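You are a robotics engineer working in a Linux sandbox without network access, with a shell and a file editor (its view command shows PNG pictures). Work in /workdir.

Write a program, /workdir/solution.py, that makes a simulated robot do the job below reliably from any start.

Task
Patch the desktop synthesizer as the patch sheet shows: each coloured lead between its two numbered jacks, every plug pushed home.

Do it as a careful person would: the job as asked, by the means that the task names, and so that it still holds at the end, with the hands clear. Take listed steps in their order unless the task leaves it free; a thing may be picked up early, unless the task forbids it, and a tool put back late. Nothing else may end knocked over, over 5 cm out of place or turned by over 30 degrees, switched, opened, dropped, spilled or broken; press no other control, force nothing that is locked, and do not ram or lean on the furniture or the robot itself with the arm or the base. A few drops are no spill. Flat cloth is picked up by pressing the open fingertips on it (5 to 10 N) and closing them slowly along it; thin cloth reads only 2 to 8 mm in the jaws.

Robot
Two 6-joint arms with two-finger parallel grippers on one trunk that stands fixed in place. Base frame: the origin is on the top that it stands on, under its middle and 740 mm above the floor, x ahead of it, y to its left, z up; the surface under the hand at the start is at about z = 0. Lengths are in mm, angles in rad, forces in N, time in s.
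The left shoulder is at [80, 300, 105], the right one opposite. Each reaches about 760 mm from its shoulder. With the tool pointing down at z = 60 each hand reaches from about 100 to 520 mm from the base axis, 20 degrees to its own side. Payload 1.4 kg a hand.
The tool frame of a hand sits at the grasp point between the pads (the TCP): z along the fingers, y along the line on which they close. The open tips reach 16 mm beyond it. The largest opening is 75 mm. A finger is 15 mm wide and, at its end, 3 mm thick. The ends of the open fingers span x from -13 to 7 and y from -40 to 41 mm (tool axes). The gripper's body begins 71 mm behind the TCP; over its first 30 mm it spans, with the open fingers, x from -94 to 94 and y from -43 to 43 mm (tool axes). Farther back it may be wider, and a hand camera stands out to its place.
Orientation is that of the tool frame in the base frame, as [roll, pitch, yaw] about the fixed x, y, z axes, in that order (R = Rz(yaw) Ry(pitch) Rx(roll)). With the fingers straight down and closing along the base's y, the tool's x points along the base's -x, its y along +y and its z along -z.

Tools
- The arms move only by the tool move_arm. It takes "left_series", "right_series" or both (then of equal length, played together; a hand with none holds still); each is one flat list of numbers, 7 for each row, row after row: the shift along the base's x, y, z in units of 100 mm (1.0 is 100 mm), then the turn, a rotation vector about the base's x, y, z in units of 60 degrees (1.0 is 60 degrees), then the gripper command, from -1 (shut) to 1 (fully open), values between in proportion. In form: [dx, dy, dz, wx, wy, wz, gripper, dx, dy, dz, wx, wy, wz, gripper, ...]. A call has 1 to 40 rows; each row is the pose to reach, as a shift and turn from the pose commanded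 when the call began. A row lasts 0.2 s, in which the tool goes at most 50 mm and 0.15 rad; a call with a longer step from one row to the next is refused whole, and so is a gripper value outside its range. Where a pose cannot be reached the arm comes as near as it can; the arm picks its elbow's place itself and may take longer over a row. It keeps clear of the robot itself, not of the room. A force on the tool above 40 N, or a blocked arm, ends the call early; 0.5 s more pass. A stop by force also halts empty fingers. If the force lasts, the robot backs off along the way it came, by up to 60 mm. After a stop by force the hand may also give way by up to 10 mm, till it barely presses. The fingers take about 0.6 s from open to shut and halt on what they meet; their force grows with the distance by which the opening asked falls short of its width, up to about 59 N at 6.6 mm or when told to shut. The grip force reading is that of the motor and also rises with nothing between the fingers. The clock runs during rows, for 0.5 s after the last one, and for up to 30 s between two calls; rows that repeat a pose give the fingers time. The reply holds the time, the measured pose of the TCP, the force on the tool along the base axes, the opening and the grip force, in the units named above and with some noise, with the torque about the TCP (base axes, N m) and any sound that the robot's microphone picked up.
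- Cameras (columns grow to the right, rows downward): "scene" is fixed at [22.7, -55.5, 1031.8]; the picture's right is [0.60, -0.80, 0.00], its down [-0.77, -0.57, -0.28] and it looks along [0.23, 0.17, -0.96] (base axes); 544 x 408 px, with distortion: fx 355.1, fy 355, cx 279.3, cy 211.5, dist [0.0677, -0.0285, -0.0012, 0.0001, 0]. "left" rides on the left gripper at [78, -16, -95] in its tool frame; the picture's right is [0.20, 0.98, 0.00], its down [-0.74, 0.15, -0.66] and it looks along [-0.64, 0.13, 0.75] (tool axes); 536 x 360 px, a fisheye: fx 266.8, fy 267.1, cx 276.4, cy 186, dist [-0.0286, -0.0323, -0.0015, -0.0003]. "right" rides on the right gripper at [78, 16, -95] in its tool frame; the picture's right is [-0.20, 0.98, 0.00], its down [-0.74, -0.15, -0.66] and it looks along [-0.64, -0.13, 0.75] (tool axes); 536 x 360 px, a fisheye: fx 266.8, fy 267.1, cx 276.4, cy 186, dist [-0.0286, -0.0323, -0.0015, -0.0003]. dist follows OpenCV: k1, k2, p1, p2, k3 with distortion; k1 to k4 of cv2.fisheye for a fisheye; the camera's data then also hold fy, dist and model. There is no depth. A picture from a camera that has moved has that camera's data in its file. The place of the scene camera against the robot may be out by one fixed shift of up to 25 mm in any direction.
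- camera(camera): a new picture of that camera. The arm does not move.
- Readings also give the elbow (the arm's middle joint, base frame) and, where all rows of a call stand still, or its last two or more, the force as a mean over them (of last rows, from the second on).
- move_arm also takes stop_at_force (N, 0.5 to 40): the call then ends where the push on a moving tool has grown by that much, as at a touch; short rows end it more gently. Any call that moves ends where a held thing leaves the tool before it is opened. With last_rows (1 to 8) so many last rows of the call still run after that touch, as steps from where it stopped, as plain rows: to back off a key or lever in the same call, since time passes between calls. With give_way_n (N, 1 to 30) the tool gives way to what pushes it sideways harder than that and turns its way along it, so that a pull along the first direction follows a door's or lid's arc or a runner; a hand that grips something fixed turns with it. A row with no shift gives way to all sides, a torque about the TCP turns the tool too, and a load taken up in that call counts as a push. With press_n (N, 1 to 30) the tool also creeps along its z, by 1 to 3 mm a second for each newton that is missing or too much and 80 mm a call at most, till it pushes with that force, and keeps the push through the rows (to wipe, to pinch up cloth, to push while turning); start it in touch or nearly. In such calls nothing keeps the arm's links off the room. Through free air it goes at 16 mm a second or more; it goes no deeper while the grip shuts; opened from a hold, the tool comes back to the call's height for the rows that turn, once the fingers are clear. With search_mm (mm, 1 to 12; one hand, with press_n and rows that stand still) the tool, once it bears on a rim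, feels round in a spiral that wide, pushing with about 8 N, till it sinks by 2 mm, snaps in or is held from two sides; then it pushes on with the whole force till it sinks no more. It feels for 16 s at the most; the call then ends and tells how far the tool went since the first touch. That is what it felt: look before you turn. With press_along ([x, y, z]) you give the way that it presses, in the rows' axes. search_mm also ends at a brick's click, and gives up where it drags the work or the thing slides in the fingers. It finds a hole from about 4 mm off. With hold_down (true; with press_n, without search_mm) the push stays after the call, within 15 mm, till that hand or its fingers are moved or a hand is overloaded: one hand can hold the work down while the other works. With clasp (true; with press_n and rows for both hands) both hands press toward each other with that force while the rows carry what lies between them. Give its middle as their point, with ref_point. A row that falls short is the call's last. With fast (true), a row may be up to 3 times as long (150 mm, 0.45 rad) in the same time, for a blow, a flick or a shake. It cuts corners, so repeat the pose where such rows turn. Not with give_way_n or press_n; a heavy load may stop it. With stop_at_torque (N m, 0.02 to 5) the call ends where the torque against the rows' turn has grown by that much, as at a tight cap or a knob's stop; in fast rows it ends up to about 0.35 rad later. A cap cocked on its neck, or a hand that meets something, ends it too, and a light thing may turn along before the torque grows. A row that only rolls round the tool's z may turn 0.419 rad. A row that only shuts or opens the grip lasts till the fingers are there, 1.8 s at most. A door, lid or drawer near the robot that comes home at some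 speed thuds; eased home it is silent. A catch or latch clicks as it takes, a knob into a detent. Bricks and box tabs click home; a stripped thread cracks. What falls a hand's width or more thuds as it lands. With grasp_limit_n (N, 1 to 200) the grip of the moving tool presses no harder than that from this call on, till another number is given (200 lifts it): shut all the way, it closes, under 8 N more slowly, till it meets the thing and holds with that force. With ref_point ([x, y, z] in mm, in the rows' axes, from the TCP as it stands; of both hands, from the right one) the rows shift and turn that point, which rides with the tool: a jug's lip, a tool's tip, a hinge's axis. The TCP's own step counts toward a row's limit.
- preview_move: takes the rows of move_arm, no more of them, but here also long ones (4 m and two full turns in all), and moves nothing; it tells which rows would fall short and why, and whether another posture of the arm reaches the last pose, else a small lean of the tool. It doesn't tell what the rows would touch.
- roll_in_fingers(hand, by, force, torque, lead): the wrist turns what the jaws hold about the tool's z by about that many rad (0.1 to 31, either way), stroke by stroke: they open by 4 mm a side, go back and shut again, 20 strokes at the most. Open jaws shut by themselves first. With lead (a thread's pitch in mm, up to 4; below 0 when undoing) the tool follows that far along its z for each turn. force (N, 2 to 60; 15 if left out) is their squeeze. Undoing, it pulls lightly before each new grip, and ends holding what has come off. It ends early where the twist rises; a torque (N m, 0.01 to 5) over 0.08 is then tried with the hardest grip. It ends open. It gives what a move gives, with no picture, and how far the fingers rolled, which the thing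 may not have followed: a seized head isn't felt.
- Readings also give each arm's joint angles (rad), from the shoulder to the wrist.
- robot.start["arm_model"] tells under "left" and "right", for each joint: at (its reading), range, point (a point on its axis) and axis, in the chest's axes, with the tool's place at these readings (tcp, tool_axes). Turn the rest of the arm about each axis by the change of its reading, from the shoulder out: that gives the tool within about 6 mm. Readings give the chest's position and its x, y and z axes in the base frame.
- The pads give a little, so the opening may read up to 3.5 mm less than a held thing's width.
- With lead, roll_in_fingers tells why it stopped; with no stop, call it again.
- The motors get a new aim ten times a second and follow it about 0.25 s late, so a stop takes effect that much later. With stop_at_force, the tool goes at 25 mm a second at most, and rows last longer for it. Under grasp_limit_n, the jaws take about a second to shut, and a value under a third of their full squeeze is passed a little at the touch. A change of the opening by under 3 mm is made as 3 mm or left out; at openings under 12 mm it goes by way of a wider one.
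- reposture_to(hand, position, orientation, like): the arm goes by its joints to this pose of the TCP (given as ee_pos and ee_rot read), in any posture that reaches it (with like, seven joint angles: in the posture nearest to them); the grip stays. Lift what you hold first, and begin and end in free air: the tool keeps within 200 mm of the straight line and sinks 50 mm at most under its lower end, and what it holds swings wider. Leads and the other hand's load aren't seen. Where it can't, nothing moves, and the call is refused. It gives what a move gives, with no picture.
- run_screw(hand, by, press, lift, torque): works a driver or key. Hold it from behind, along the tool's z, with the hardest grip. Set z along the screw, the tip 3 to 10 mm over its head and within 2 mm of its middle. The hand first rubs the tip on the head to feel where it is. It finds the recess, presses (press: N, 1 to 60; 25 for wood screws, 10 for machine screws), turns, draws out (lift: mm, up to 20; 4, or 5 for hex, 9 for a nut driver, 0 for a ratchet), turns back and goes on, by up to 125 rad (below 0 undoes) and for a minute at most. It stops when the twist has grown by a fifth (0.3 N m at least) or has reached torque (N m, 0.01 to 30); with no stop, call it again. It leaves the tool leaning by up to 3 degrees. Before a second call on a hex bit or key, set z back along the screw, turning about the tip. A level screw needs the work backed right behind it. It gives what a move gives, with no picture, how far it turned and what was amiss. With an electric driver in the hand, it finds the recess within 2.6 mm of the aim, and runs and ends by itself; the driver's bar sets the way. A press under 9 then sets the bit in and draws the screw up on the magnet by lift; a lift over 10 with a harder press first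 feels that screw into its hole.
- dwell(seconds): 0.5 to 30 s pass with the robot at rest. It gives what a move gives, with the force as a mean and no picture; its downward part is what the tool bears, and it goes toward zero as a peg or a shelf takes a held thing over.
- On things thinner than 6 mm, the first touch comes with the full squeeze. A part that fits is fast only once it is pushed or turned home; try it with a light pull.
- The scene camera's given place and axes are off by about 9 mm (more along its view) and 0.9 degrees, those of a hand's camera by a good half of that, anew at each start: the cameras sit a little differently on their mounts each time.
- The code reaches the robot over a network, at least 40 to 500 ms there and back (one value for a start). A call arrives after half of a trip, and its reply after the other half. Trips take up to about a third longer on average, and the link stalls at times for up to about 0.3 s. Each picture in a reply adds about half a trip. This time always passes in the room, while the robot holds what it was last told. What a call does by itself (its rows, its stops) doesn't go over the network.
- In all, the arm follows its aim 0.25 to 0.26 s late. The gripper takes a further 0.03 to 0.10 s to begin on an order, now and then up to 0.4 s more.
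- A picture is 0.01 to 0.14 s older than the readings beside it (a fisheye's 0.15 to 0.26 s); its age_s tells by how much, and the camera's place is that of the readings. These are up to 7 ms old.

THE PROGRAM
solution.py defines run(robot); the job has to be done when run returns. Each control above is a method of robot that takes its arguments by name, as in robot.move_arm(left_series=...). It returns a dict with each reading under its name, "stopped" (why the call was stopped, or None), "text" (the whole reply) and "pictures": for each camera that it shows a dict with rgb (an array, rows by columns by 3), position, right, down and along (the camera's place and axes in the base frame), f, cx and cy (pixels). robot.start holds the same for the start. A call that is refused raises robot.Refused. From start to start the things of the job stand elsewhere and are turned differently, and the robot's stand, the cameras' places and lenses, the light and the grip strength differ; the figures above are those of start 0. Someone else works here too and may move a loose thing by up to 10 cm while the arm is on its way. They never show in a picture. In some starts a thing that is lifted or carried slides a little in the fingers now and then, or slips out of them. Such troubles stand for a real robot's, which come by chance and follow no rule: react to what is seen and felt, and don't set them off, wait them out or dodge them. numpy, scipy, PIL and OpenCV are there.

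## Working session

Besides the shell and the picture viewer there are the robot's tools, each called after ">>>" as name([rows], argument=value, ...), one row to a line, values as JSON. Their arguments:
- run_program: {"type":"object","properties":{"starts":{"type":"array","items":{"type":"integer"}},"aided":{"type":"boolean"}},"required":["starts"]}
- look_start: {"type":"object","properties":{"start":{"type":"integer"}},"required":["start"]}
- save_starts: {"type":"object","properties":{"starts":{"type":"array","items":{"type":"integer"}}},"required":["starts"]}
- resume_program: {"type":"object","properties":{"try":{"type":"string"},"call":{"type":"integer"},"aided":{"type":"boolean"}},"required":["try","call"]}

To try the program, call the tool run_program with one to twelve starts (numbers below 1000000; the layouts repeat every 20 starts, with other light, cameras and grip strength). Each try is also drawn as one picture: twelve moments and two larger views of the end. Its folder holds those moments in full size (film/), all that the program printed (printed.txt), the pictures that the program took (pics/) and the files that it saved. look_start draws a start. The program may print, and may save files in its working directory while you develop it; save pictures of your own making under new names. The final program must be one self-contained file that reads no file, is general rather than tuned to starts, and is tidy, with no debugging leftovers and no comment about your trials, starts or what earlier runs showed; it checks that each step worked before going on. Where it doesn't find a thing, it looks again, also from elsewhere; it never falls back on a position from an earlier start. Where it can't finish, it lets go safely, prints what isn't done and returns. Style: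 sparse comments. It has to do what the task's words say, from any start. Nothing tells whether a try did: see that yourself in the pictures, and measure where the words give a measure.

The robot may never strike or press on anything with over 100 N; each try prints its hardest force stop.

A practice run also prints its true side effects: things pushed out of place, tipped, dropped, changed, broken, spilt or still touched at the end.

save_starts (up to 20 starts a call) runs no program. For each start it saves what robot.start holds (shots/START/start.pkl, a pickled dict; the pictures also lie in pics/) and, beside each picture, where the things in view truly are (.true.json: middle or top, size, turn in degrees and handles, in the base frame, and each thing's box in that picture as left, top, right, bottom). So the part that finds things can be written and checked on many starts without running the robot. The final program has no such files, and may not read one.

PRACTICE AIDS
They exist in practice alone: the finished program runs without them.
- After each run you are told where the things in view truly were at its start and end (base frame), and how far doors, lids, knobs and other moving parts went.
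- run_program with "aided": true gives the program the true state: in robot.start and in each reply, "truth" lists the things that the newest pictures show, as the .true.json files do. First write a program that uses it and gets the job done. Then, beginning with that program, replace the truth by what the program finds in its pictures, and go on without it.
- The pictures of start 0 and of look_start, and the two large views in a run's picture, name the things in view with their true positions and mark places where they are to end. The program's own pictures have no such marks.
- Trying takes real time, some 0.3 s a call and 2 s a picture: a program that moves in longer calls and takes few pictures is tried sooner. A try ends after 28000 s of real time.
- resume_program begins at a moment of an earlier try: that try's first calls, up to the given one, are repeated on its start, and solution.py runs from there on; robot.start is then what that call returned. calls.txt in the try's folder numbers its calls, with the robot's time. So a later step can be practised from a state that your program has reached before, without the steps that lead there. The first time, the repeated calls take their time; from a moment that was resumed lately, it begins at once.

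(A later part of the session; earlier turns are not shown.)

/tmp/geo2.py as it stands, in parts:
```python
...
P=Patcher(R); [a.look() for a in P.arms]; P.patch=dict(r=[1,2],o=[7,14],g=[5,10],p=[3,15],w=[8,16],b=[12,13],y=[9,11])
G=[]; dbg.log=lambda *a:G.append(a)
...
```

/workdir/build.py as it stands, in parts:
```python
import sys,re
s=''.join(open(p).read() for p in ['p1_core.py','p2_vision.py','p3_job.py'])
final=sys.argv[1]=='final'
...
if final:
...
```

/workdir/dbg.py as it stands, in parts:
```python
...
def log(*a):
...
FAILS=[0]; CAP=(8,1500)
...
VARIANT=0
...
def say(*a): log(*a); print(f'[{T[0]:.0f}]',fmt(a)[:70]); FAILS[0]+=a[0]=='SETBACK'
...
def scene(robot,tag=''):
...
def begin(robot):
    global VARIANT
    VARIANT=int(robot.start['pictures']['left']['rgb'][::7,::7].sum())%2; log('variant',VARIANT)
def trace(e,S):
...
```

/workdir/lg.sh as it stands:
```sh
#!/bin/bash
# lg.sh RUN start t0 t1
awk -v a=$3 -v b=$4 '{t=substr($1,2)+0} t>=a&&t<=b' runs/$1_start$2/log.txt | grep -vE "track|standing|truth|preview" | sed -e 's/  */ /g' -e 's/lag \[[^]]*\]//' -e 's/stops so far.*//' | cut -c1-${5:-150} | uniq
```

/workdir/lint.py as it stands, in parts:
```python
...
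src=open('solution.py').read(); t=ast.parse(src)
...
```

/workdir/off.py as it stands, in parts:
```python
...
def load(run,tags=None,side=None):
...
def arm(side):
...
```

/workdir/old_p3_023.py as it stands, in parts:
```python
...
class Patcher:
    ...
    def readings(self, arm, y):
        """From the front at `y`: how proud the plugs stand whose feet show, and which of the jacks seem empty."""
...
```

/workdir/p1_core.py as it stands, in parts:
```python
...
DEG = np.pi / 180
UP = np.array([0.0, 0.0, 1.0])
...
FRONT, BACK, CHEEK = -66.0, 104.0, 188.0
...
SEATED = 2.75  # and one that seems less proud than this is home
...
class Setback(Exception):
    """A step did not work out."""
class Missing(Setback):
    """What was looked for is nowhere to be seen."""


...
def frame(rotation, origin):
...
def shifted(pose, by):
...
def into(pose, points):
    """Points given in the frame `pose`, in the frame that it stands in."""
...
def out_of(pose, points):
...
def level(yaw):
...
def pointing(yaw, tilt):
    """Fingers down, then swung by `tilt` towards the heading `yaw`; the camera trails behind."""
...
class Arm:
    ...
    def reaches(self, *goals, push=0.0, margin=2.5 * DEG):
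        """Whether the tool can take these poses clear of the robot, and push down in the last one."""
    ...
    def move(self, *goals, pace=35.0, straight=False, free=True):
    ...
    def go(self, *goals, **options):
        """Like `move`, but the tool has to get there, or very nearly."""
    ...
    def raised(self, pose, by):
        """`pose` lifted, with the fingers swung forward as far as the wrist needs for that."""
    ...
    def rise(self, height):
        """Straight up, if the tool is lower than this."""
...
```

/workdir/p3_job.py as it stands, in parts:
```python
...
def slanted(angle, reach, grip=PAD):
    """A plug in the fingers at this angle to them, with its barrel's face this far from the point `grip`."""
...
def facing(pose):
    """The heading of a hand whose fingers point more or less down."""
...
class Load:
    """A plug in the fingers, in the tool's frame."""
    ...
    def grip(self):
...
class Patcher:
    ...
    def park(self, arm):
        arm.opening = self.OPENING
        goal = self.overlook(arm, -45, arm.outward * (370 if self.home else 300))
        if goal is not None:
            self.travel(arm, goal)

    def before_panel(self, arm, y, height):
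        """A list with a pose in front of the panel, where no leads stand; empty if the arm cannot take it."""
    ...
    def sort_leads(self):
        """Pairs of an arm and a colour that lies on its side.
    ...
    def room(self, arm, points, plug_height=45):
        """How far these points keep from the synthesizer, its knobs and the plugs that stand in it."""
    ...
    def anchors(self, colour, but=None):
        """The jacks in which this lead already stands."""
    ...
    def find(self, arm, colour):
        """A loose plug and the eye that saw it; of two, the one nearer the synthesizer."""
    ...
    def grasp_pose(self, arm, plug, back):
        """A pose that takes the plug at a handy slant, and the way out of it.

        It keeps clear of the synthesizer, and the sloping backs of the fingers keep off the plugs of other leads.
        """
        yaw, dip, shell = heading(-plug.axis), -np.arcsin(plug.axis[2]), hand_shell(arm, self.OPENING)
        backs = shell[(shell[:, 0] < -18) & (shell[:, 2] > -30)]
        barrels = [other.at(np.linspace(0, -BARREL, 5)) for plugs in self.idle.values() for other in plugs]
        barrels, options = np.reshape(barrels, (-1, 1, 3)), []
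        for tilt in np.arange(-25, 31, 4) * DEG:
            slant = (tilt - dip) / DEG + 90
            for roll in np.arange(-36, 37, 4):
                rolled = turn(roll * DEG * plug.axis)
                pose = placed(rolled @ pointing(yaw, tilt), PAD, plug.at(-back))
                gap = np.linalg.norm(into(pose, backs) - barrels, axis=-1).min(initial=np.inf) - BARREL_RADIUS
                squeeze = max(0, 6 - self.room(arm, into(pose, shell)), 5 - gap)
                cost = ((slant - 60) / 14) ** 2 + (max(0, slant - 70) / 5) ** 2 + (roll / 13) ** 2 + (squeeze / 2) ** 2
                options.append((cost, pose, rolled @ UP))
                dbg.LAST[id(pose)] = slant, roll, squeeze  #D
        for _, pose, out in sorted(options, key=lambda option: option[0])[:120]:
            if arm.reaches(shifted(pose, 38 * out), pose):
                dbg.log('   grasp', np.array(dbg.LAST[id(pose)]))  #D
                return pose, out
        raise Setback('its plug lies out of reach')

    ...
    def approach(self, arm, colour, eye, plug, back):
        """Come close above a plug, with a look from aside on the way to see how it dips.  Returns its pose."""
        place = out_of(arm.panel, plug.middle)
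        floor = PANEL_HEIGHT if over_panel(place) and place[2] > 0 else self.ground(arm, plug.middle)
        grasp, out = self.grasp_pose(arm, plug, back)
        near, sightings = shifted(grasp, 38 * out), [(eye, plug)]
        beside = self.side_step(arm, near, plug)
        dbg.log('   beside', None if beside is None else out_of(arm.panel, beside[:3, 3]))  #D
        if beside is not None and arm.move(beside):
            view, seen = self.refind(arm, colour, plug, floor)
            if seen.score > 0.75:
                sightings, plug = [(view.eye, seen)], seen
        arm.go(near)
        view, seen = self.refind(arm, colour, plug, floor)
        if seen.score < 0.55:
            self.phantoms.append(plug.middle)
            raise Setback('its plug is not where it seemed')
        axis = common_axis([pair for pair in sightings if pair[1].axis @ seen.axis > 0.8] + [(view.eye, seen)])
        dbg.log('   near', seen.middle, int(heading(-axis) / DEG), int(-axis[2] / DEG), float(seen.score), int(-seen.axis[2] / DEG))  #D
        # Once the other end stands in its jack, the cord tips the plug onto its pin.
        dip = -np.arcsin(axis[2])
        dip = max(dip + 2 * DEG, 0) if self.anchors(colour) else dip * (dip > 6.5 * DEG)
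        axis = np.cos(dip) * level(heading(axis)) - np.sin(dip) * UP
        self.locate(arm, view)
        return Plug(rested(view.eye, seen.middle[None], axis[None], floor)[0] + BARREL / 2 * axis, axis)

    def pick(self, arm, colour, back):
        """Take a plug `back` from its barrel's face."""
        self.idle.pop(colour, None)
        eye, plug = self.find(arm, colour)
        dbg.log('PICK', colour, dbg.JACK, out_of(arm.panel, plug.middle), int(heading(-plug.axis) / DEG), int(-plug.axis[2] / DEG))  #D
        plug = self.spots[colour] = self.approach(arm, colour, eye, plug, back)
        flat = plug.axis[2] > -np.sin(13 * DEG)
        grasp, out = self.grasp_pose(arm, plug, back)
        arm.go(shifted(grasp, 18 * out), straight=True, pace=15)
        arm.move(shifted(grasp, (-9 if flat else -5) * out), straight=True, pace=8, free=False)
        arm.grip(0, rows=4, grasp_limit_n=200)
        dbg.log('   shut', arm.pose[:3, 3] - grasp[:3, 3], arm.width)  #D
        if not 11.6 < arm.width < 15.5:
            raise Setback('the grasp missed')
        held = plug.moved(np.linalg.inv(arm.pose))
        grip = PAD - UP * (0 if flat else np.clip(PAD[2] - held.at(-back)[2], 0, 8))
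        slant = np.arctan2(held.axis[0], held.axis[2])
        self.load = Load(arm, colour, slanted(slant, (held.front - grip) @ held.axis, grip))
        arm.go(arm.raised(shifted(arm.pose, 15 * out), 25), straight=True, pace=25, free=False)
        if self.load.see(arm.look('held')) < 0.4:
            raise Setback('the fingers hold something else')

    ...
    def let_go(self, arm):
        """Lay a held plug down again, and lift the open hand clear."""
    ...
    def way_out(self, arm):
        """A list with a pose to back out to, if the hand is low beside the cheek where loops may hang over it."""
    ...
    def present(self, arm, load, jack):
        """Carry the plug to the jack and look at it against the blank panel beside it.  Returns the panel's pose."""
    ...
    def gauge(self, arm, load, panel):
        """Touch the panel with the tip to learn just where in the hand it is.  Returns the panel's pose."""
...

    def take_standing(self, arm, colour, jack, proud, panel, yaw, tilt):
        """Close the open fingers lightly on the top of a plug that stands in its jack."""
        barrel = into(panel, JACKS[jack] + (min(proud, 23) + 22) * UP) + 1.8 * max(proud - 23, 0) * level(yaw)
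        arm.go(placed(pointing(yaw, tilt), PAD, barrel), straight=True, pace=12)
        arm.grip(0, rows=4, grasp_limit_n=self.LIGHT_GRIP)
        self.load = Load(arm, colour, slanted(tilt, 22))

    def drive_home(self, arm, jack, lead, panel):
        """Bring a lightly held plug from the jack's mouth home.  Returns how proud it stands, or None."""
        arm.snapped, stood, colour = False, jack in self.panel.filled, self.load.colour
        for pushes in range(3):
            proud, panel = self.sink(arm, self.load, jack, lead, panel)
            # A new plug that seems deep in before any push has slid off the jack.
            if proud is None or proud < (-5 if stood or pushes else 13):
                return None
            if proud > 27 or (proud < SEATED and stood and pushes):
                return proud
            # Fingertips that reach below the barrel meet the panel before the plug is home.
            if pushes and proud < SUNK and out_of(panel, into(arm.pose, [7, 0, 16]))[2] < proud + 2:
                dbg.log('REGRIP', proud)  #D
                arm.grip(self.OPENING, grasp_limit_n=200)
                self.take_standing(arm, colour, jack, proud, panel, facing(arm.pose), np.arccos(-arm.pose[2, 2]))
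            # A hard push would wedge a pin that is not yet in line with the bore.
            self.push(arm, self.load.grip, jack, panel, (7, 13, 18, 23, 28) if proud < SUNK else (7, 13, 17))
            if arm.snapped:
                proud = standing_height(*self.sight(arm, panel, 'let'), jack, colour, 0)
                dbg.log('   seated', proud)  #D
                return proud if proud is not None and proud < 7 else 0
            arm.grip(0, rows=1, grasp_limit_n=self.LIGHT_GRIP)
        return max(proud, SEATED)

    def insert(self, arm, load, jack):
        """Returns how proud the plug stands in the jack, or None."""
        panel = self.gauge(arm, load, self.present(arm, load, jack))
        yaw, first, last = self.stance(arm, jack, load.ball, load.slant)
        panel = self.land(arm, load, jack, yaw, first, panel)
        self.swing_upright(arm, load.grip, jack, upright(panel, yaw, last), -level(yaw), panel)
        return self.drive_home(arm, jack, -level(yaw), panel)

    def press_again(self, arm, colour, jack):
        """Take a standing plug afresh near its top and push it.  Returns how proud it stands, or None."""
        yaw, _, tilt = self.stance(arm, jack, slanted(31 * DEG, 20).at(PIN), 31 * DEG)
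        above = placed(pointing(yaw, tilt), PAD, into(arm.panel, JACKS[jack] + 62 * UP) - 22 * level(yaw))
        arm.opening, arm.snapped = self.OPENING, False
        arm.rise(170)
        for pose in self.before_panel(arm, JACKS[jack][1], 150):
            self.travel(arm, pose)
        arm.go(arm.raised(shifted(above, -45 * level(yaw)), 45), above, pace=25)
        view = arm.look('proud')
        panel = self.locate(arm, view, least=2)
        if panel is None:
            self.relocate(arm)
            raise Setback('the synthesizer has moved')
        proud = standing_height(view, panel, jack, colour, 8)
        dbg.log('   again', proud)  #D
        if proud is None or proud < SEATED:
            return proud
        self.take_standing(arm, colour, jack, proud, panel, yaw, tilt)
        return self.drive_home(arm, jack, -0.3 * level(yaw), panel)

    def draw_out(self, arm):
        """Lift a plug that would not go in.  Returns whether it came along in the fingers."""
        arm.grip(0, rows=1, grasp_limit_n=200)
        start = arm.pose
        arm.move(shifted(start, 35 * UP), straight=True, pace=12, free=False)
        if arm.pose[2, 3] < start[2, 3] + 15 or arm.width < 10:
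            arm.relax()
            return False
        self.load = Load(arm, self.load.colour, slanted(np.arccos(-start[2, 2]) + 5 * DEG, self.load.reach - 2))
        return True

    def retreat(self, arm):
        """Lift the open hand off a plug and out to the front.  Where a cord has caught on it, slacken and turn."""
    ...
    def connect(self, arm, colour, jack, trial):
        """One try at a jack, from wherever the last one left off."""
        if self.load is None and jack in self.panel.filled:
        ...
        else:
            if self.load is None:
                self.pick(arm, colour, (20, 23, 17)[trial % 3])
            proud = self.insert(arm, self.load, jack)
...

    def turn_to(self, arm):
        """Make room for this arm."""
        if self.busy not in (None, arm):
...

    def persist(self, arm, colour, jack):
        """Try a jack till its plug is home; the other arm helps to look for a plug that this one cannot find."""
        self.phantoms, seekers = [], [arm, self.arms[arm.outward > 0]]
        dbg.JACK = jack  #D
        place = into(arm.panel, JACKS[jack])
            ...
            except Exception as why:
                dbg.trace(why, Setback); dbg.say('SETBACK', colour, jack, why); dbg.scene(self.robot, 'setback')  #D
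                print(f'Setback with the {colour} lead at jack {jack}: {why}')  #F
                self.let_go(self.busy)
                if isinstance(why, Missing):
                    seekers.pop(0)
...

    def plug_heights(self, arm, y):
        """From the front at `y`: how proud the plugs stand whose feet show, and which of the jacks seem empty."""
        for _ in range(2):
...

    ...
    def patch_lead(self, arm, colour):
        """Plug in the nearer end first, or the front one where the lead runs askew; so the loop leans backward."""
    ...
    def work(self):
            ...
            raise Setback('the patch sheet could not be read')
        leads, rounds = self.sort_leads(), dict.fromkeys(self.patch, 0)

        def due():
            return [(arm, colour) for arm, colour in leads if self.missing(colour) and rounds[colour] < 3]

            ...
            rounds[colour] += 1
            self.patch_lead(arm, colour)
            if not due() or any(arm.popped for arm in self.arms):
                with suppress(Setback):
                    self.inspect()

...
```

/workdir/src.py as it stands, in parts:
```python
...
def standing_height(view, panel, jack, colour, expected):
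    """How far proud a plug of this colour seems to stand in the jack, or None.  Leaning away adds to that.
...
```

```bash
cd /workdir && ./lg.sh 025 98 850 920 120 | grep -v " mv \|taken"| head -30; grep truth runs/025_start98/log.txt | tail -1 | grep -o "('blu[^)]*)"; ./lg.sh 024 83 905 965 140 | grep -v "taken"| grep -v " mv .*w [0-9.]*$" | head -30; grep truth runs/024_start83/log.txt | tail -1 | grep -o "('blu[^)]*)"
```

```text
[856.0] IN blue 12 True
[859.6] pic 140 l seek
[862.5] pic 141 l seek
[867.8] pic 142 l seek
[867.8] plug blue [ 67. -48.7 8.7] 138 11 0.75 
[867.8] plug blue [36.4 -8.9 4.2] -12 4 0.59 
[867.8] plug blue [ 56.9 -26.8 5.1] -67 0 0.54 
[872.6] pic 143 l seek
[872.6] plug blue [42.7 -7.8 6.3] 170 -2 0.64 
[872.6] plug blue [ 62. -56.1 6. ] 105 3 0.53 
[877.9] pic 144 l seek
[882.8] pic 145 l seek
[882.8] plug blue [41. -6.9 5.3] 173 4 0.54 
[882.8] plug blue [-42.2 -21.8 -42.8] -174 7 0.48 
[882.8] plug blue [ -41.1 -100.3 -45.4] -152 1 0.46 
[882.8] SETBACK blue 13 its plug was not found
[882.8] pic 146 s setback
[892.1] pic 147 r seek
[894.9] pic 148 r seek
[900.1] pic 149 r seek
[900.1] plug blue [53.2 54.8 18.7] -132 22 0.80 
[900.1] plug blue [ 51.5 -16.1 8.2] 41 9 0.68 
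[905.2] pic 150 r seek
[905.2] plug blue [63.8 23.8 10.8] -135 10 0.50 
[905.2] plug blue [61.7 45.6 9.4] -92 -6 0.46 
[910.4] pic 151 r seek
[915.2] pic 152 r seek
[915.2] plug blue [32.5 -9. 8.3] 153 9 0.68 
[915.2] plug blue [ 68.2 -45.4 6. ] -117 1 0.59 
[915.2] plug blue [ -44.5 -102.2 -43.5] -148 -4 0.53 
('blu', [243.0, 23.0, 56.0], 0)
('blu', [317.0, -17.0, 57.0], 88)
[906.9] mv l [216.5 -62.9 103.5]  F [-0.9 -4.7 -0.1] w 12.60 
[906.9] pic 165 l show
[906.9] held slant 74.02 side 0.57 reach 15.32 grip [1.2 0.3 4.1] clear 0.95 trust 0.95
[909.7] mv l [214.2 -62.8 87.5]  F [-1. 2. 2.2] w 12.60 
[911.3] mv l [209.9 -62.4 79.5]  F [-1.8 5.1 0.3] w 12.60 
[911.3] pic 166 l gauge
[911.3] gauge [-74.8 -15.6 -12.1] 22
[911.3] touched slant 110.74 reach 32.76
[911.3] SETBACK blue 13 the plug sits badly in the fingers
[911.3] pic 167 s setback
[914.3] mv l [210. -61.9 158.6]  F [ 1. 1.2 -2.5] w 12.60 
[919.2] mv l [210.2 214.2 51.4]  F [ 2. -2.2 1.1] w 12.60 
[921.2] mv l [215.2 206.1 27.2]  F [-1.4 -3.2 6.1] w 12.60 
[922.7] mv l [215.1 207.6 25.3]  F [-0.3 -1.7 5.2] w 25.90 
[924.9] mv l [215.5 208. 147.9]  F [-1.7 -0.3 -3.2] w 25.60 
[928.2] mv l [213.7 251.7 152.1]  F [-2.8 0.7 -3.3] w 25.60 
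[928.2] pic 168 l seek
[928.2] plug blue [-46.9 250.4 -36.9] -75 0 0.90 
[928.2] plug blue [54.1 85.9 9. ] -70 -8 0.49 
[928.2] PICK blue 13 [-46.9 250.4 -36.9] -75 0
[928.2] grasp [ 77.4 -16. 2.8]
[932.9] mv l [277.9 214.4 81.8]  F [1. 1.5 1.2] w 25.60 
[932.9] pic 169 l near
[935.0] mv l [204.8 195.8 60.9]  F [ 2.8 -2. -0.8] w 25.60 
[935.0] pic 170 l near
[935.0] plug blue [-70.6 229.4 -34.6] -101 8 0.54 
[935.0] SETBACK blue 13 its plug is not where it seemed
[935.0] pic 171 s setback
[937.0] mv l [204.8 195.8 60.9]  F [ 2.7 -2.3 0.5] w 25.60 
[939.1] mv l [205.8 196.5 150.5]  F [ 0.6 1.8 -3.1] w 25.60 
('blu', [205.0, 189.0, 15.0], 90)
('blu', [243.0, -27.0, 56.0], 0)
```

```bash
cd /workdir && grep "pic .* mat\|pic .* end" runs/026_start101/log.txt; python - <<'EOF'
import json,glob
f=sorted(glob.glob('shots/*/pics/*scene.true.json'))[0]; print(f)
t=json.load(open(f)); t=t['things'] if isinstance(t,dict) else t
for x in t: print({k:v for k,v in x.items() if k not in('box',)})
EOF
python pk.py 026 3 1.1 nomark 101:$(grep "pic .* mat\|pic .* end" runs/026_start101/log.txt | awk '{print $3}' | paste -sd,); sed -n 1,22p /tmp/geo2.py
```

```text
[96.8]    pic 15 l mat
[96.8]    pic 16 r mat
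[1216.2]    pic 174 s end
shots/0/pics/000_scene.true.json
{'name': 'red patch lead', 'centre': [424.0, 465.0, 11.0], 'corners': [[294.0, 475.0, 15.0], [512.0, 446.0, 10.0], [512.0, 472.0, 10.0], [294.0, 475.0, 15.0]], 'top_z': 15.0}
{'name': 'red patch plug', 'centre': [260.0, 475.0, 15.0], 'size': [14.0, 14.0, 72.0], 'yaw': 90.0, 'tilt': 90, 'foot_top_z': [8.0, 22.0]}
{'name': 'red patch plug', 'centre': [335.0, 449.0, 15.0], 'size': [14.0, 14.0, 72.0], 'yaw': 90.0, 'tilt': 90, 'foot_top_z': [8.0, 22.0]}
{'name': 'yellow patch lead', 'centre': [424.0, 407.0, 11.0], 'corners': [[294.0, 417.0, 15.0], [294.0, 417.0, 15.0], [509.0, 390.0, 10.0], [508.0, 417.0, 10.0]], 'top_z': 15.0}
{'name': 'yellow patch plug', 'centre': [260.0, 417.0, 15.0], 'size': [14.0, 14.0, 72.0], 'yaw': 90.0, 'tilt': 90, 'foot_top_z': [8.0, 22.0]}
{'name': 'yellow patch plug', 'centre': [335.0, 391.0, 15.0], 'size': [14.0, 14.0, 72.0], 'yaw': 90.0, 'tilt': 90, 'foot_top_z': [8.0, 22.0]}
{'name': 'green patch lead', 'centre': [424.0, 349.0, 11.0], 'corners': [[294.0, 359.0, 15.0], [513.0, 329.0, 10.0], [512.0, 356.0, 10.0], [294.0, 359.0, 15.0]], 'top_z': 15.0}
{'name': 'green patch plug', 'centre': [260.0, 359.0, 15.0], 'size': [14.0, 14.0, 72.0], 'yaw': 90.0, 'tilt': 90, 'foot_top_z': [8.0, 22.0]}
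{'name': 'green patch plug', 'centre': [335.0, 333.0, 15.0], 'size': [14.0, 14.0, 72.0], 'yaw': 90.0, 'tilt': 90, 'foot_top_z': [8.0, 22.0]}
{'name': 'blue patch lead', 'centre': [424.0, 291.0, 11.0], 'corners': [[294.0, 301.0, 15.0], [294.0, 301.0, 15.0], [508.0, 275.0, 10.0], [507.0, 308.0, 10.0]], 'top_z': 15.0}
{'name': 'blue patch plug', 'centre': [260.0, 301.0, 15.0], 'size': [14.0, 14.0, 72.0], 'yaw': 90.0, 'tilt': 90, 'foot_top_z': [8.0, 22.0]}
{'name': 'blue patch plug', 'centre': [335.0, 275.0, 15.0], 'size': [14.0, 14.0, 72.0], 'yaw': 90.0, 'tilt': 90, 'foot_top_z': [8.0, 22.0]}
{'name': 'orange patch lead', 'centre': [424.0, -195.0, 11.0], 'corners': [[294.0, -185.0, 15.0], [294.0, -185.0, 15.0], [509.0, -212.0, 10.0], [508.0, -185.0, 10.0]], 'top_z': 15.0}
{'name': 'orange patch plug', 'centre': [260.0, -185.0, 15.0], 'size': [14.0, 14.0, 72.0], 'yaw': 90.0, 'tilt': 90, 'foot_top_z': [8.0, 22.0]}
{'name': 'orange patch plug', 'centre': [335.0, -211.0, 15.0], 'size': [14.0, 14.0, 72.0], 'yaw': 90.0, 'tilt': 90, 'foot_top_z': [8.0, 22.0]}
{'name': 'purple patch lead', 'centre': [424.0, -265.0, 11.0], 'corners': [[294.0, -255.0, 15.0], [294.0, -255.0, 15.0], [509.0, -282.0, 10.0], [508.0, -255.0, 10.0]], 'top_z': 15.0}
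import sys,time; sys.path.insert(0,'/workdir')
from off import *
class R:
    start=ST; camera=lambda camera: ST
    preview_move=staticmethod(lambda **k: dict(text=''))
TR=[]
def command(self,aims,**o):
    q=aims[-1]; TR.extend([self.pose_at(a)[:3,3] for a in aims]); a=np.zeros(7); a[JOINTS]=q; self.readings[self.side+'_joint angles']=a; self.aim=q; self.aim_known=True; return True
Arm.command=command; Arm.anchor=lambda s:None
P=Patcher(R); [a.look() for a in P.arms]; P.patch=dict(r=[1,2],o=[7,14],g=[5,10],p=[3,15],w=[8,16],b=[12,13],y=[9,11])
G=[]; dbg.log=lambda *a:G.append(a)
for a in P.arms: a.play*=0
seq=[(0,1,'r'),(0,2,'r'),(1,14,'o'),(1,7,'o'),(0,10,'g'),(0,5,'g'),(1,15,'p'),(1,3,'p'),(1,8,'w'),(1,16,'w'),(0,12,'b'),(0,13,'b'),(0,9,'y'),(0,11,'y')]
for c in ((270,0),(320,100),(270,100),(270,-100),(320,-50)):
    P.panel.filled={}; P.home=set(); out=''; t=time.time()
    for a in P.arms: a.panel=frame(np.eye(3),[*c,50])
    for k,j,col in seq:
        a=P.arms[k]; P.park(a); a.move(frame(pointing(0,-20*DEG),into(a.panel,dict(b=[24,225,0] if j==12 else [-53,240,0],g=[10,260,0],o=[10,-230,0]).get(col,[0,a.outward*300,15]))))
        L=Load(a,col,slanted(67*DEG,19)); G.clear()
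        a.look=lambda t:None; L.see=lambda v:1; P.locate=lambda *a,**k:np.eye(4)
        try:
            P.present(a,L,j); g=[x for x in G if 'carry' in x[0]][0]; s=[x for x in G if 'stance' in x[0]][0][1]
```

View /workdir/v/m.png

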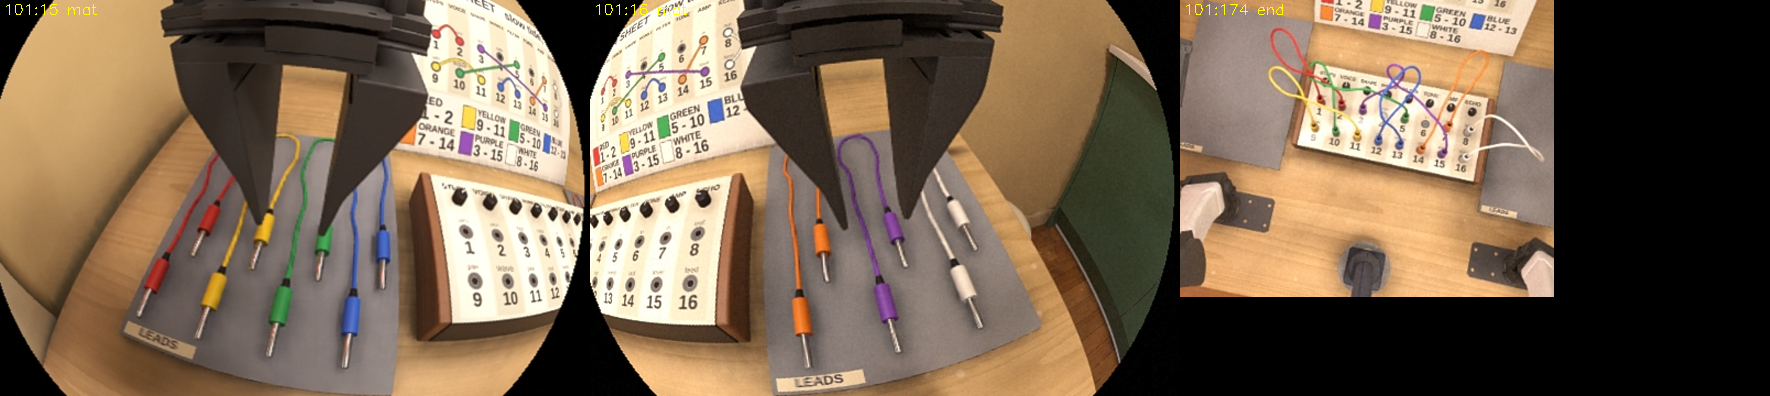

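```bash
cd /workdir && for i in 1 2 3; do cp p${i}_*.py old_p${i}_026.py; done
grep -h -A12 "PICK" runs/02[456]_start*/log.txt | grep " grasp \[" | sed 's/.*\[//; s/\]//' | awk '{print int($3)}' | sort -n | uniq -c | tr '\n' ';'
python - <<'EOF'
import re
s=open('p3_job.py').read()
def rep(a,b):
    global s
    assert s.count(a)==1,(s.count(a),a)
    s=s.replace(a,b)
rep("""                squeeze = max(0, 6 - self.room(arm, into(pose, shell)), 5 - gap)
                cost = ((slant - 60) / 14) ** 2 + (max(0, slant - 70) / 5) ** 2 + (roll / 13) ** 2 + (squeeze / 2) ** 2
                options.append((cost, pose, rolled @ UP))
""","""                room = self.room(arm, into(pose, shell))
                squeeze = max(0, 6 - room, 5 - gap)
                cost = ((slant - 60) / 14) ** 2 + (max(0, slant - 70) / 5) ** 2 + (roll / 13) ** 2 + (squeeze / 2) ** 2
                if room > -3.5:
                    options.append((cost, pose, rolled @ UP))
""")
rep("raise Setback('its plug lies out of reach')","raise Missing('its plug lies out of reach')")
rep("""        # Once the other end stands in its jack, the cord tips the plug onto its pin.
        dip = -np.arcsin(axis[2])
        dip = max(dip + 2 * DEG, 0) if self.anchors(colour) else dip * (dip > 6.5 * DEG)
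""","""        # Once the other end stands in its jack, the cord tips the plug onto its pin.  Too high a grasp slips.
        dip = min(-np.arcsin(axis[2]), -np.arcsin(seen.axis[2]) - DEG)
        dip = max(dip + 2 * DEG, 4 * DEG) if self.anchors(colour) else dip * (dip > 6.5 * DEG)
""")
rep('''    def pick(self, arm, colour, back):
        """Take a plug `back` from its barrel's face."""
        self.idle.pop(colour, None)
        eye, plug = self.find(arm, colour)
''','''    def pick(self, arm, colour, trial):
        """Take a plug by its barrel, in a slightly different way at each trial."""
        self.idle.pop(colour, None)
        (eye, plug), back = self.find(arm, colour), (20, 23, 17)[trial % 3]
''')
rep("""        plug = self.spots[colour] = self.approach(arm, colour, eye, plug, back)
""","""        x, y, _ = out_of(arm.panel, plug.middle)
        if self.anchors(colour) and abs(y) < CHEEK - 25 and (FRONT - 45 < x < FRONT + 10 or trial > 2):
            raise Missing('its plug lies awkwardly')
        if dbg.FORCE.pop(colour, 0): raise Missing('forced')  #D
        plug = self.spots[colour] = self.approach(arm, colour, eye, plug, back)
""")
rep("(-9 if flat else -5) * out","(-9 if flat or trial else -5) * out")
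rep("        if not 11.6 < arm.width < 15.5:","        if not (12.05 if trial < 2 else 11.6) < arm.width < 15.5:")
rep("self.pick(arm, colour, (20, 23, 17)[trial % 3])","self.pick(arm, colour, trial)")
rep('''    def take_standing(self, arm, colour, jack, proud, panel, yaw, tilt):
        """Close the open fingers lightly on the top of a plug that stands in its jack."""
''','''    def take_standing(self, arm, colour, jack, proud, panel):
        """Close the open fingers lightly on the top of a plug that stands in its jack."""
        yaw, tilt = facing(arm.pose), np.arccos(-arm.pose[2, 2])
''')
rep("self.take_standing(arm, colour, jack, proud, panel, facing(arm.pose), np.arccos(-arm.pose[2, 2]))","self.take_standing(arm, colour, jack, proud, panel)")
rep('''    def press_again(self, arm, colour, jack):
        """Take a standing plug afresh near its top and push it.  Returns how proud it stands, or None."""
''','''    def visit(self, arm, colour, jack):
        """Bring the open fingers before a standing plug.  Returns how proud it stands, or None, and the panel."""
''')
rep("        arm.opening, arm.snapped = self.OPENING, False\n        arm.rise(170)","        arm.opening = self.OPENING\n        arm.rise(170)")
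rep('''        proud = standing_height(view, panel, jack, colour, 8)
        dbg.log('   again', proud)  #D
        if proud is None or proud < SEATED:
            return proud
        self.take_standing(arm, colour, jack, proud, panel, yaw, tilt)
        return self.drive_home(arm, jack, -0.3 * level(yaw), panel)
''','''        return standing_height(view, panel, jack, colour, 8), panel

    def press_again(self, arm, colour, jack):
        """Take a standing plug afresh near its top and push it.  Returns how proud it stands, or None."""
        proud, panel = self.visit(arm, colour, jack)
        dbg.log('   again', proud)  #D
        if proud is None or proud < SEATED:
            return proud
        self.take_standing(arm, colour, jack, proud, panel)
        return self.drive_home(arm, jack, -0.3 * level(facing(arm.pose)), panel)
''')
rep('''    def draw_out(self, arm):
        """Lift a plug that would not go in.  Returns whether it came along in the fingers."""
        arm.grip(0, rows=1, grasp_limit_n=200)
        start = arm.pose
        arm.move(shifted(start, 35 * UP), straight=True, pace=12, free=False)
''','''    def draw_out(self, arm, by=35):
        """Lift the held plug out of its jack.  Returns whether it came along in the fingers."""
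        arm.grip(0, rows=1, grasp_limit_n=200)
        start = arm.pose
        arm.move(shifted(start, by * UP), straight=True, pace=12, free=False)
''')
rep("start[2, 3] + 15 or","start[2, 3] + by - 20 or")
rep('''    def turn_to(self, arm):
''','''    def tow(self, arm, colour, jack):
        """Pull this plug and lift its lead by it, so that the loose end comes to lie on the mat."""
        proud, panel = self.visit(arm, colour, jack)
        self.take_standing(arm, colour, jack, max(proud or 0, 0), panel)
        popped, drawn = arm.popped, self.draw_out(arm, 55)
        arm.popped = popped
        dbg.log('TOW', colour, jack, proud, drawn, arm.force)  #D
        if not drawn:
            self.load = None
            arm.grip(self.OPENING)
            return self.retreat(arm)
        del self.panel.filled[jack]
        arm.go(arm.raised(arm.pose, 90), straight=True, pace=25, free=False)
        for x, y, height in ((-20, 190, 360), (-20, 390, 380), (120, 330, 290), (50, 290, 170)):
            point = into(arm.panel, [x, arm.outward * y, 80])
            arm.go(arm.raised(frame(pointing(0, 25 * DEG), point), height - point[2]), pace=25, free=False)
            dbg.scene(self.robot, 'tow')  #D

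    def turn_to(self, arm):
''')
rep('''        """Try a jack till its plug is home; the other arm helps to look for a plug that this one cannot find."""
        self.phantoms, seekers = [], [arm, self.arms[arm.outward > 0]]
''','''        """Try a jack till its plug is home; the other arm helps to look for a lead that this one cannot find."""
        self.phantoms, seekers = [], [arm] if self.anchors(colour, jack) else [arm, self.arms[arm.outward > 0]]
''')
rep('''                dbg.trace(why, Setback); dbg.say('SETBACK', colour, jack, why); dbg.scene(self.robot, 'setback')  #D
                print(f'Setback with the {colour} lead at jack {jack}: {why}')  #F
                self.let_go(self.busy)
''','''                self.back_out(colour, jack, why)
''')
rep('''    def persist(self, arm, colour, jack):
''','''    def back_out(self, colour, jack, why):
        dbg.trace(why, Setback); dbg.say('SETBACK', colour, jack, why); dbg.scene(self.robot, 'setback')  #D
        print(f'Setback with the {colour} lead at jack {jack}: {why}')  #F
        self.let_go(self.busy)

    def persist(self, arm, colour, jack):
''')
rep('''    def plug_heights(self, arm, y):
''','''    def fetch(self, arm, colour):
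        """Bring a lead's loose end back to the mat by its other end, and plug that in again."""
        jack = self.anchors(colour)[0]
        self.home.discard(jack)
        try:
            self.turn_to(arm)
            self.tow(arm, colour, jack)
        except Exception as why:
            self.back_out(colour, jack, why)
        self.persist(arm, colour, jack)

    def plug_heights(self, arm, y):
''')
rep('''            self.patch_lead(arm, colour)
''','''            self.patch_lead(arm, colour)
            if len(self.anchors(colour)) == 1 and rounds[colour] < 3:
                self.fetch(arm, colour)
''')
rep('''        leads, rounds = self.sort_leads(), dict.fromkeys(self.patch, 0)
''','''        leads, rounds = self.sort_leads(), dict.fromkeys(self.patch, 0)
        leads = [lead for lead in leads if lead[1] not in dbg.SKIP]; dbg.begin(self.robot)  #D
''')
rep('''        panel = self.gauge(arm, load, self.present(arm, load, jack))
''','''        dbg.inject(self, arm, load, jack, globals())  #D
        panel = self.gauge(arm, load, self.present(arm, load, jack))
''')
open('p3_job.py','w').write(s)
s=open('p1_core.py').read()
rep('''"""What was looked for is nowhere to be seen."""''','''"""A plug is nowhere to be seen, or lies where the hand cannot take it."""''')
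open('p1_core.py','w').write(s)
s=open('dbg.py').read()
rep("%2; log('variant'","%3; log('variant'")
s+='''
FORCE={}; SKIP=(); PLAN={}; DONE=set()
def inject(P,arm,load,jack,G):
    kind=PLAN.get((jack,VARIANT))
    if kind is None or jack in DONE or not P.anchors(load.colour,jack): return
    DONE.add(jack); g=lambda n:G[n]; D=g('DEG'); FAILS[0]-=1
    if kind=='show': P.present(arm,load,jack)
    else:
        way=P.way_out(arm); start=way[0] if way else arm.pose
        arm.go(*way,arm.raised(start,150-start[2,3]),*P.before_panel(arm,213,120),*P.before_panel(arm,110,120))
        if kind=='front':
            for r in (150,170,190,210,230):
                pose=g('frame')(g('pointing')(-60*D,-15*D),np.array([60+r*np.cos(55*D),300-r*np.sin(55*D),25]))
                if g('out_of')(arm.panel,pose[:3,3])[0]<-105 and arm.reaches(g('shifted')(pose,[0,0,60]),pose):
                    arm.go(g('shifted')(pose,[0,0,60]),pose); break
            FORCE[load.colour]=1
    P.load=None; arm.grip(26); arm.rise(170)
    raise g('Setback')('injected '+kind)
'''
s+='''SKIP=('white','orange'); CAP=(9,1450)
PLAN={(13,0):'show',(13,1):'front',(13,2):'carry',(11,1):'show',(11,2):'front',(3,0):'show'}
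'''
open('dbg.py','w').write(s)
EOF
python build.py dev && cat > /tmp/geo6.py <<'EOF'
exec(open('/tmp/geo2.py').read().split('seq=')[0])
for c in ((270,0),(320,100),(270,100),(270,-100),(320,-50)):
  for k in (0,1):
    a=P.arms[k]; a.panel=frame(np.eye(3),[*c,50]); out=[]
    a.move(frame(pointing(0,29*DEG),into(a.panel,[-27,a.outward*21,170])))
    for x, y, height in ((-20, 190, 360), (-20, 390, 380), (120, 330, 290), (50, 290, 170)):
        point = into(a.panel, [x, a.outward * y, 80]); g=a.raised(frame(pointing(0, 25 * DEG), point), height - point[2])
        try: a.go(g,pace=25,free=False); out.append(f"{g[:3,3].round().astype(int).tolist()} t{np.degrees(np.arccos(-g[2,2])):.0f} q{np.degrees(a.q).round().astype(int).tolist()}".replace(', ',','))
        except Setback as e: out.append(str(e))
    print(c,k,*out)
EOF
python /tmp/geo6.py
```

```text
    927 0;     61 1;     12 2;      6 3;      8 4;      5 6;      3 7;      3 8;      4 9;      2 10;      1 11;      1 12;      2 13;      1 14;1777 lines
(270, 0) 0 [250,190,360] t48 q[37,-22,71,84,107,32] [250,390,380] t54 q[-33,-25,70,82,74,-28] [390,330,290] t30 q[-6,7,60,84,88,-5] [320,290,170] t25 q[3,-16,109,62,91,2]
(270, 0) 1 [250,-190,360] t48 q[37,-22,71,84,107,32] [250,-390,380] t54 q[-33,-25,70,82,74,-28] [390,-330,290] t30 q[-6,7,60,84,88,-5] [320,-290,170] t25 q[3,-16,109,62,91,2]
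(320, 100) 0 [300,290,360] t45 q[3,-16,66,84,91,2] [300,490,380] t52 q[-44,-7,60,78,70,-40] [440,430,290] t35 q[-20,20,45,82,81,-18] [370,390,170] t25 q[-18,-2,97,61,83,-16]Traceback (most recent call last):
  File "/tmp/geo6.py", line 5, in <module>
    a.move(frame(pointing(0,29*DEG),into(a.panel,[-27,a.outward*21,170])))
    ~~~~~~^^^^^^^^^^^^^^^^^^^^^^^^^^^^^^^^^^^^^^^^^^^^^^^^^^^^^^^^^^^^^^^^
  File "/workdir/src.py", line 317, in move
    return self.follow(self.route(goals, pace, straight), free)
                       ~~~~~~~~~~^^^^^^^^^^^^^^^^^^^^^^^
  File "/workdir/src.py", line 301, in route
    path += self._steps(path[-1], self.nearest(goal, self.seed(goal) - self.offsets), 15, 0.1)
                                  ~~~~~~~~~~~~^^^^^^^^^^^^^^^^^^^^^^^^^^^^^^^^^^^^^^
  File "/workdir/src.py", line 190, in nearest
    raise Setback('out of reach')
src.Setback: out of reach
```

```bash
cd /workdir && sed -i 's/a.move(frame(pointing(0,29\*DEG),into(a.panel,\[-27,a.outward\*21,170\])))/a.move(a.raised(frame(pointing(0,29*DEG),into(a.panel,[-27,a.outward*105,60])),110))/' /tmp/geo6.py && python /tmp/geo6.py | tail -7 | cut -c1-220; for d in runs/02[456]_start*; do awk -v d=${d#runs/} '/PICK/{p=$3" "$4" "$5$6$7$8} / grasp \[/{s=$0; sub(/.*\[/,"",s); sub(/\].*/,"",s); split(s,a," "); if(a[3]>6){print d,p,s; w=1}} /SETBACK|\] IN /{if(w)print "     ->",$0; w=0}' $d/log.txt; done | cut -c1-100
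```

```text
(320, 100) 1 [300,-90,360] t47 q[46,-3,57,81,109,42] [300,-290,380] t50 q[3,-17,64,83,91,2] [440,-230,290] t35 q[12,14,53,78,95,10] [370,-190,170] t25 q[22,0,95,61,99,20]
(270, 100) 0 [250,290,360] t50 q[4,-28,75,83,92,3] [250,490,380] t51 q[-53,-12,62,84,67,-48] [390,430,290] t34 q[-24,7,61,78,80,-21] [320,390,170] t25 q[-21,-11,106,62,81,-19]
(270, 100) 1 [250,-90,360] t50 q[55,-14,70,78,113,50] [250,-290,380] t55 q[4,-30,74,81,92,3] [390,-230,290] t30 q[13,8,58,85,96,12] [320,-190,170] t25 q[26,-10,104,63,101,24]
(270, -100) 0 [250,90,360] t50 q[55,-14,70,78,113,50] [250,290,380] t55 q[4,-29,73,81,92,3] [390,230,290] t30 q[13,8,58,84,96,12] [320,190,170] t25 q[26,-10,104,63,101,24]
(270, -100) 1 [250,-290,360] t50 q[4,-29,75,83,92,3] [250,-490,380] t51 q[-53,-12,62,84,67,-48] [390,-430,290] t34 q[-24,7,61,78,80,-21] [320,-390,170] t25 q[-21,-12,106,62,81,-19]
(320, -50) 0 [300,140,360] t48 q[38,-10,65,80,107,34] [300,340,380] t50 q[-12,-16,63,83,84,-10] [440,280,290] t35 q[3,12,55,77,92,3] [370,240,170] t25 q[12,-4,99,60,95,11]
(320, -50) 1 [300,-240,360] t45 q[16,-14,65,85,97,14] [300,-440,380] t48 q[-35,-7,56,85,74,-32] [440,-380,290] t35 q[-13,15,52,78,84,-12] [370,-340,170] t25 q[-8,-4,100,60,87,-7]
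024_start77 blue 13 [-74.7205.6-29.6]-25 80.7 36.   8.7
     -> [857.5] IN blue 13 True
024_start79 blue 13 [-7.2199.7-34.7] 76.2 32.  13.3
024_start79 blue 13 [-7.2199.7-34.7] 77.4 28.  13.1
     -> [815.2] SETBACK blue 13 the grasp missed
024_start79 blue 13 [6.198.8-26.1] 74. 28. 14.
024_start79 blue 13 [6.198.8-26.1] 66.  36.  11.8
     -> [879.5] IN blue 13 True
024_start81 blue 13 [-71.7201.2-33.7]-97 96.8  4.  16.3
024_start81 blue 13 [-71.7201.2-33.7]-97  59.  -28.   14.8
     -> [753.4] SETBACK blue 13 the arm was stopped on its way
024_start81 blue 13 [-72.4205.1-35.] 91.2  4.  18.2
024_start81 blue 13 [-72.4205.1-35.]  63.  -32.   11.4
     -> [780.6] SETBACK blue 13 the arm was stopped on its way
024_start81 blue 13 [-74.3207.-34.6]-97 91.5  4.  15.7
024_start81 blue 13 [-74.3207.-34.6]-97  63.  -32.   11.8
     -> [807.7] SETBACK blue 13 the arm was stopped on its way
024_start81 blue 13 [-73.7205.6-35.6]-97 91.6  4.  16.4
024_start81 blue 13 [-73.7205.6-35.6]-97  59.  -32.   12.1
     -> [835.0] SETBACK blue 13 the arm was stopped on its way
024_start81 blue 13 [-74.206.6-34.6]-97 95.3  4.  15.3
024_start81 blue 13 [-74.206.6-34.6]-97  63.  -32.   12.2
     -> [861.4] SETBACK blue 13 the arm was stopped on its way
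024_start81 blue 13 [-73.9206.1-35.] 90.3  4.  16. 
024_start81 blue 13 [-73.9206.1-35.]  63. -32.  12.
     -> [888.7] SETBACK blue 13 the arm was stopped on its way
024_start81 blue 13 [-74.206.3-35.1]-97 91.1  4.  15.8
024_start81 blue 13 [-74.206.3-35.1]-97  59.  -32.   11.1
     -> [916.5] SETBACK blue 13 the arm was stopped on its way
024_start83 red 2 [36.658.36.5]39 83.7  8.   9.3
     -> [215.2] SETBACK red 2 the grasp missed
024_start83 red 2 [27.826.95.9]50 88.4  0.   6.4
     -> [299.8] IN red 2 True
024_start83 blue 13 [-72.7199.3-29.8]-38 88.5 16.   7.3
     -> [911.3] SETBACK blue 13 the plug sits badly in the fingers
024_start85 blue 13 [-66.5196.7-28.1]-29 85.3 20.  12.7
024_start85 blue 13 [-66.5196.7-28.1]-29 79.1 36.   7.2
     -> [880.5] SETBACK blue 13 the grasp missed
024_start85 blue 13 [-68.8195.6-26.7]-22 82.5 28.   9.9
     -> [959.3] IN blue 13 True
026_start104 blue 13 [-81.8195.7-29.3]-59 86.5 -8.  10.5
     -> [800.4] IN blue 13 True
026_start106 blue 13 [-46.1204.8-28.2]-22 80.4 36.   8.7
026_start106 blue 13 [-46.1204.8-28.2]-22 70.4 28.   6.5
     -> [840.5] IN blue 13 True
026_start107 blue 13 [-82.5200.4-26.7]-54  71.1 -32.    6.8
     -> [801.0] IN blue 13 True
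026_start107 yellow 11 [-44.440.810.6]21 72.6 12.   6.9
026_start107 yellow 11 [-44.440.810.6]21 71.5  0.   9.9
     -> [939.5] SETBACK yellow 11 the grasp missed
026_start107 yellow 11 [-44.727.99.7]19 68.6  0.   7.4
026_start107 yellow 11 [-44.727.99.7]19 63.6  4.   9.9
     -> [965.0] SETBACK yellow 11 the grasp missed
026_start107 yellow 11 [-47.732.69.1]27 68.7 12.  10.5
     -> [984.9] SETBACK yellow 11 its plug is not where it seemed
026_start109 blue 13 [-68.5204.7-24.8]-17 75.1 36.   8.1
026_start109 blue 13 [-68.5204.7-24.8]-17 66.7 36.   7.8
     -> [828.8] IN blue 13 True
```

```bash
cd /workdir && python - <<'EOF'
s=open('p3_job.py').read()
def rep(a,b):
    global s
    assert s.count(a)==1,(s.count(a),a)
    s=s.replace(a,b)
rep("""                room = self.room(arm, into(pose, shell))
                squeeze = max(0, 6 - room, 5 - gap)
""","""                squeeze = max(0, 6 - self.room(arm, into(pose, shell)), 5 - gap)
""")
rep("""                if room > -3.5:
                    options.append((cost, pose, rolled @ UP))
""","""                options.append((cost, pose, rolled @ UP))
""")
rep("""        if self.anchors(colour) and abs(y) < CHEEK - 25 and (FRONT - 45 < x < FRONT + 10 or trial > 2):
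""","""        cramped = FRONT - 45 < x < FRONT + 10 or self.room(arm, [plug.middle + 15 * UP]) < 16
        if self.anchors(colour) and abs(y) < CHEEK - 25 and (cramped or trial > 1):
""")
rep("""        for x, y, height in ((-20, 190, 360), (-20, 390, 380), (120, 330, 290), (50, 290, 170)):
""","""        dbg.WAY = 1 - dbg.WAY; dbg.log('way', dbg.WAY)  #D
        for x, y, height in ((-20, 190, 360), (-20, 390, 380), (90, 340, 290) if dbg.WAY else (-50, 350, 270), (-40, 310, 170)):
""")
open('p3_job.py','w').write(s)
s=open('dbg.py').read()
rep("    global VARIANT\n","    global VARIANT,WAY\n    WAY=int(robot.start['pictures']['right']['rgb'][::7,::7].sum())%2\n")
open('dbg.py','w').write(s)
EOF
python build.py dev && cat lint.py | head -20; python lint.py; cat > /tmp/smoke.py <<'EOF'
exec(open('/tmp/geo2.py').read().split('seq=')[0])
dbg.scene=lambda *a:None; dbg.WAY=0
for c in ((270,0),(320,100),(270,-100)):
  for a in P.arms: a.panel=frame(np.eye(3),[*c,50])
  for k,col,j in ((0,'b',12),(1,'p',15),(0,'y',9)):
    a=P.arms[k]; P.panel.filled={1:'r',2:'r',10:'g',5:'g',15:'p',12:'b',9:'y'}; P.home=set(P.panel.filled); P.park(a); a.readings[a.side+'_grip_width']=12.6
    real=a.look; v=real(); a.look=lambda t='':v; P.locate=lambda *x,**k:a.panel; import src; src.standing_height=lambda *x:0.5
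    P.tow(a,col,j); print(c,col,a.pose[:3,3].round(),np.degrees(P.load.slant).round(),end='; ')
    L=P.load; L.see=lambda v:1; P.present(a,L,j)
    P.panel.filled[j]=col
    if k==0:
      for kind in ('carry','front','show'):
        jj={12:13,9:11}[j]; dbg.PLAN={(jj,0):kind}; dbg.DONE=set(); a.move(frame(pointing(-.5,-10*DEG),into(a.panel,[-65,230,20]))); L=Load(a,col,slanted(67*DEG,19)); L.see=lambda v:1
        try: dbg.inject(P,a,L,jj,vars(src))
        except Setback as e: print(e,a.pose[:2,3].round(),end=' ')
    a.look=real; print()
EOF
python /tmp/smoke.py
```

```text
1777 lines
import ast,sys,builtins,re
src=open('solution.py').read(); t=ast.parse(src)
import symtable
top=symtable.symtable(src,'s','exec'); G={s.get_name() for s in top.get_symbols() if s.is_assigned() or s.is_imported()}|set(dir(builtins))
def walk(tb):
    for s in tb.get_symbols():
        if s.is_global() and s.get_name() not in G: print('undefined',s.get_name(),tb.get_name())
        if tb.get_type()=='function' and s.is_local() and not s.is_referenced() and not s.get_name().startswith(('_','.')) and not any(s.get_name() in [x.get_name() for x in c.get_symbols()] for c in tb.get_children()): print('unused',s.get_name(),tb.get_name())
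    for c in tb.get_children(): walk(c)
walk(top)
defs={n.name:n for n in ast.walk(t) if isinstance(n,ast.FunctionDef)}
attrs={n.attr for n in ast.walk(t) if isinstance(n,ast.Attribute) and isinstance(n.ctx,ast.Store)}|set(defs)|{x.id for c in ast.walk(t) if isinstance(c,ast.ClassDef) for a in c.body if isinstance(a,ast.Assign) for x in ast.walk(a.targets[0]) if isinstance(x,ast.Name)}
for n in ast.walk(t):
    if isinstance(n,ast.Attribute) and isinstance(n.value,ast.Name) and n.value.id in('self','arm','load','view','plug') and n.attr not in attrs: print('attr?',n.value.id,n.attr,n.lineno)
    if isinstance(n,ast.Call):
        name=n.func.id if isinstance(n.func,ast.Name) else n.func.attr if isinstance(n.func,ast.Attribute) and isinstance(n.func.value,ast.Name) and n.func.value.id in('self','arm','load') else None
        if name in defs and not any(isinstance(a,ast.Starred) for a in n.args):
            d=defs[name].args; P=[a.arg for a in d.args if a.arg!='self']; k=len(n.args)+len([x for x in n.keywords if x.arg in P])
            if (k>len(P) and not d.vararg) or k<len(P)-len(d.defaults): print('args?',name,n.lineno)
for d in defs:
unused self _steps
unused margin reaches
unused times route
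unused image numbers_agree
unused self places
unused offsets errors
unused panel errors
unused fronts plug_scores
unused axes plug_scores
unused colour plug_scores
unused outline plug_scores
unused blur plug_scores
unused doubt plug_scores
unused light standing_height
unused points paper_tint
unused arm hand_shell
unused opening hand_shell
unused thickness hand_shell
unused x hand_shell
unused readings __init__
unused self overlook
unused self before_panel
unused plug_height room
unused but anchors
unused self ground
unused best find
unused self touchdown
unused self way_out
unused inward present
unused aside land
unused press sink
unused self push
args? placed 1002
args? grip 1215
args? grip 1255
args? grip 1423
args? grip 1476
args? grip 1496
args? placed 1535
args? grip 1559
args? grip 1610
args? placed 1393
args? placed 1472
args? placed 1495
args? grip 1520
args? grip 1623
args? placed 1142
args? placed 1274
args? placed 1363
args? grip 1512
args? placed 1276
args? placed 1429
args? placed 1464
args? placed 1485
never used run
(270, 0) b [229. 310. 170.] 27.0; injected carry [175. 108.] injected front [144. 180.] injected show [247. -44.] 
(270, 0) p [ 229. -310.  170.] 27.0; 
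(270, 0) y [229. 310. 171.] 27.0; injected carry [175. 108.] injected front [144. 180.] injected show [247.  77.] 
(320, 100) b [279. 409. 172.] 27.0; injected carry [226. 209.] injected front [143. 179.] injected show [297.  55.] 
(320, 100) p [ 279. -210.  171.] 27.0; 
(320, 100) y [279. 409. 172.] 27.0; injected carry [225. 209.] injected front [143. 180.] injected show [298. 175.] 
(270, -100) b [229. 211. 171.] 27.0; injected carry [174.  10.] injected front [145. 179.] injected show [ 246. -144.] 
(270, -100) p [ 229. -409.  171.] 27.0; 
(270, -100) y [229. 211. 171.] 27.0; injected carry [174.   9.] injected front [145. 179.] injected show [248. -23.] 
```

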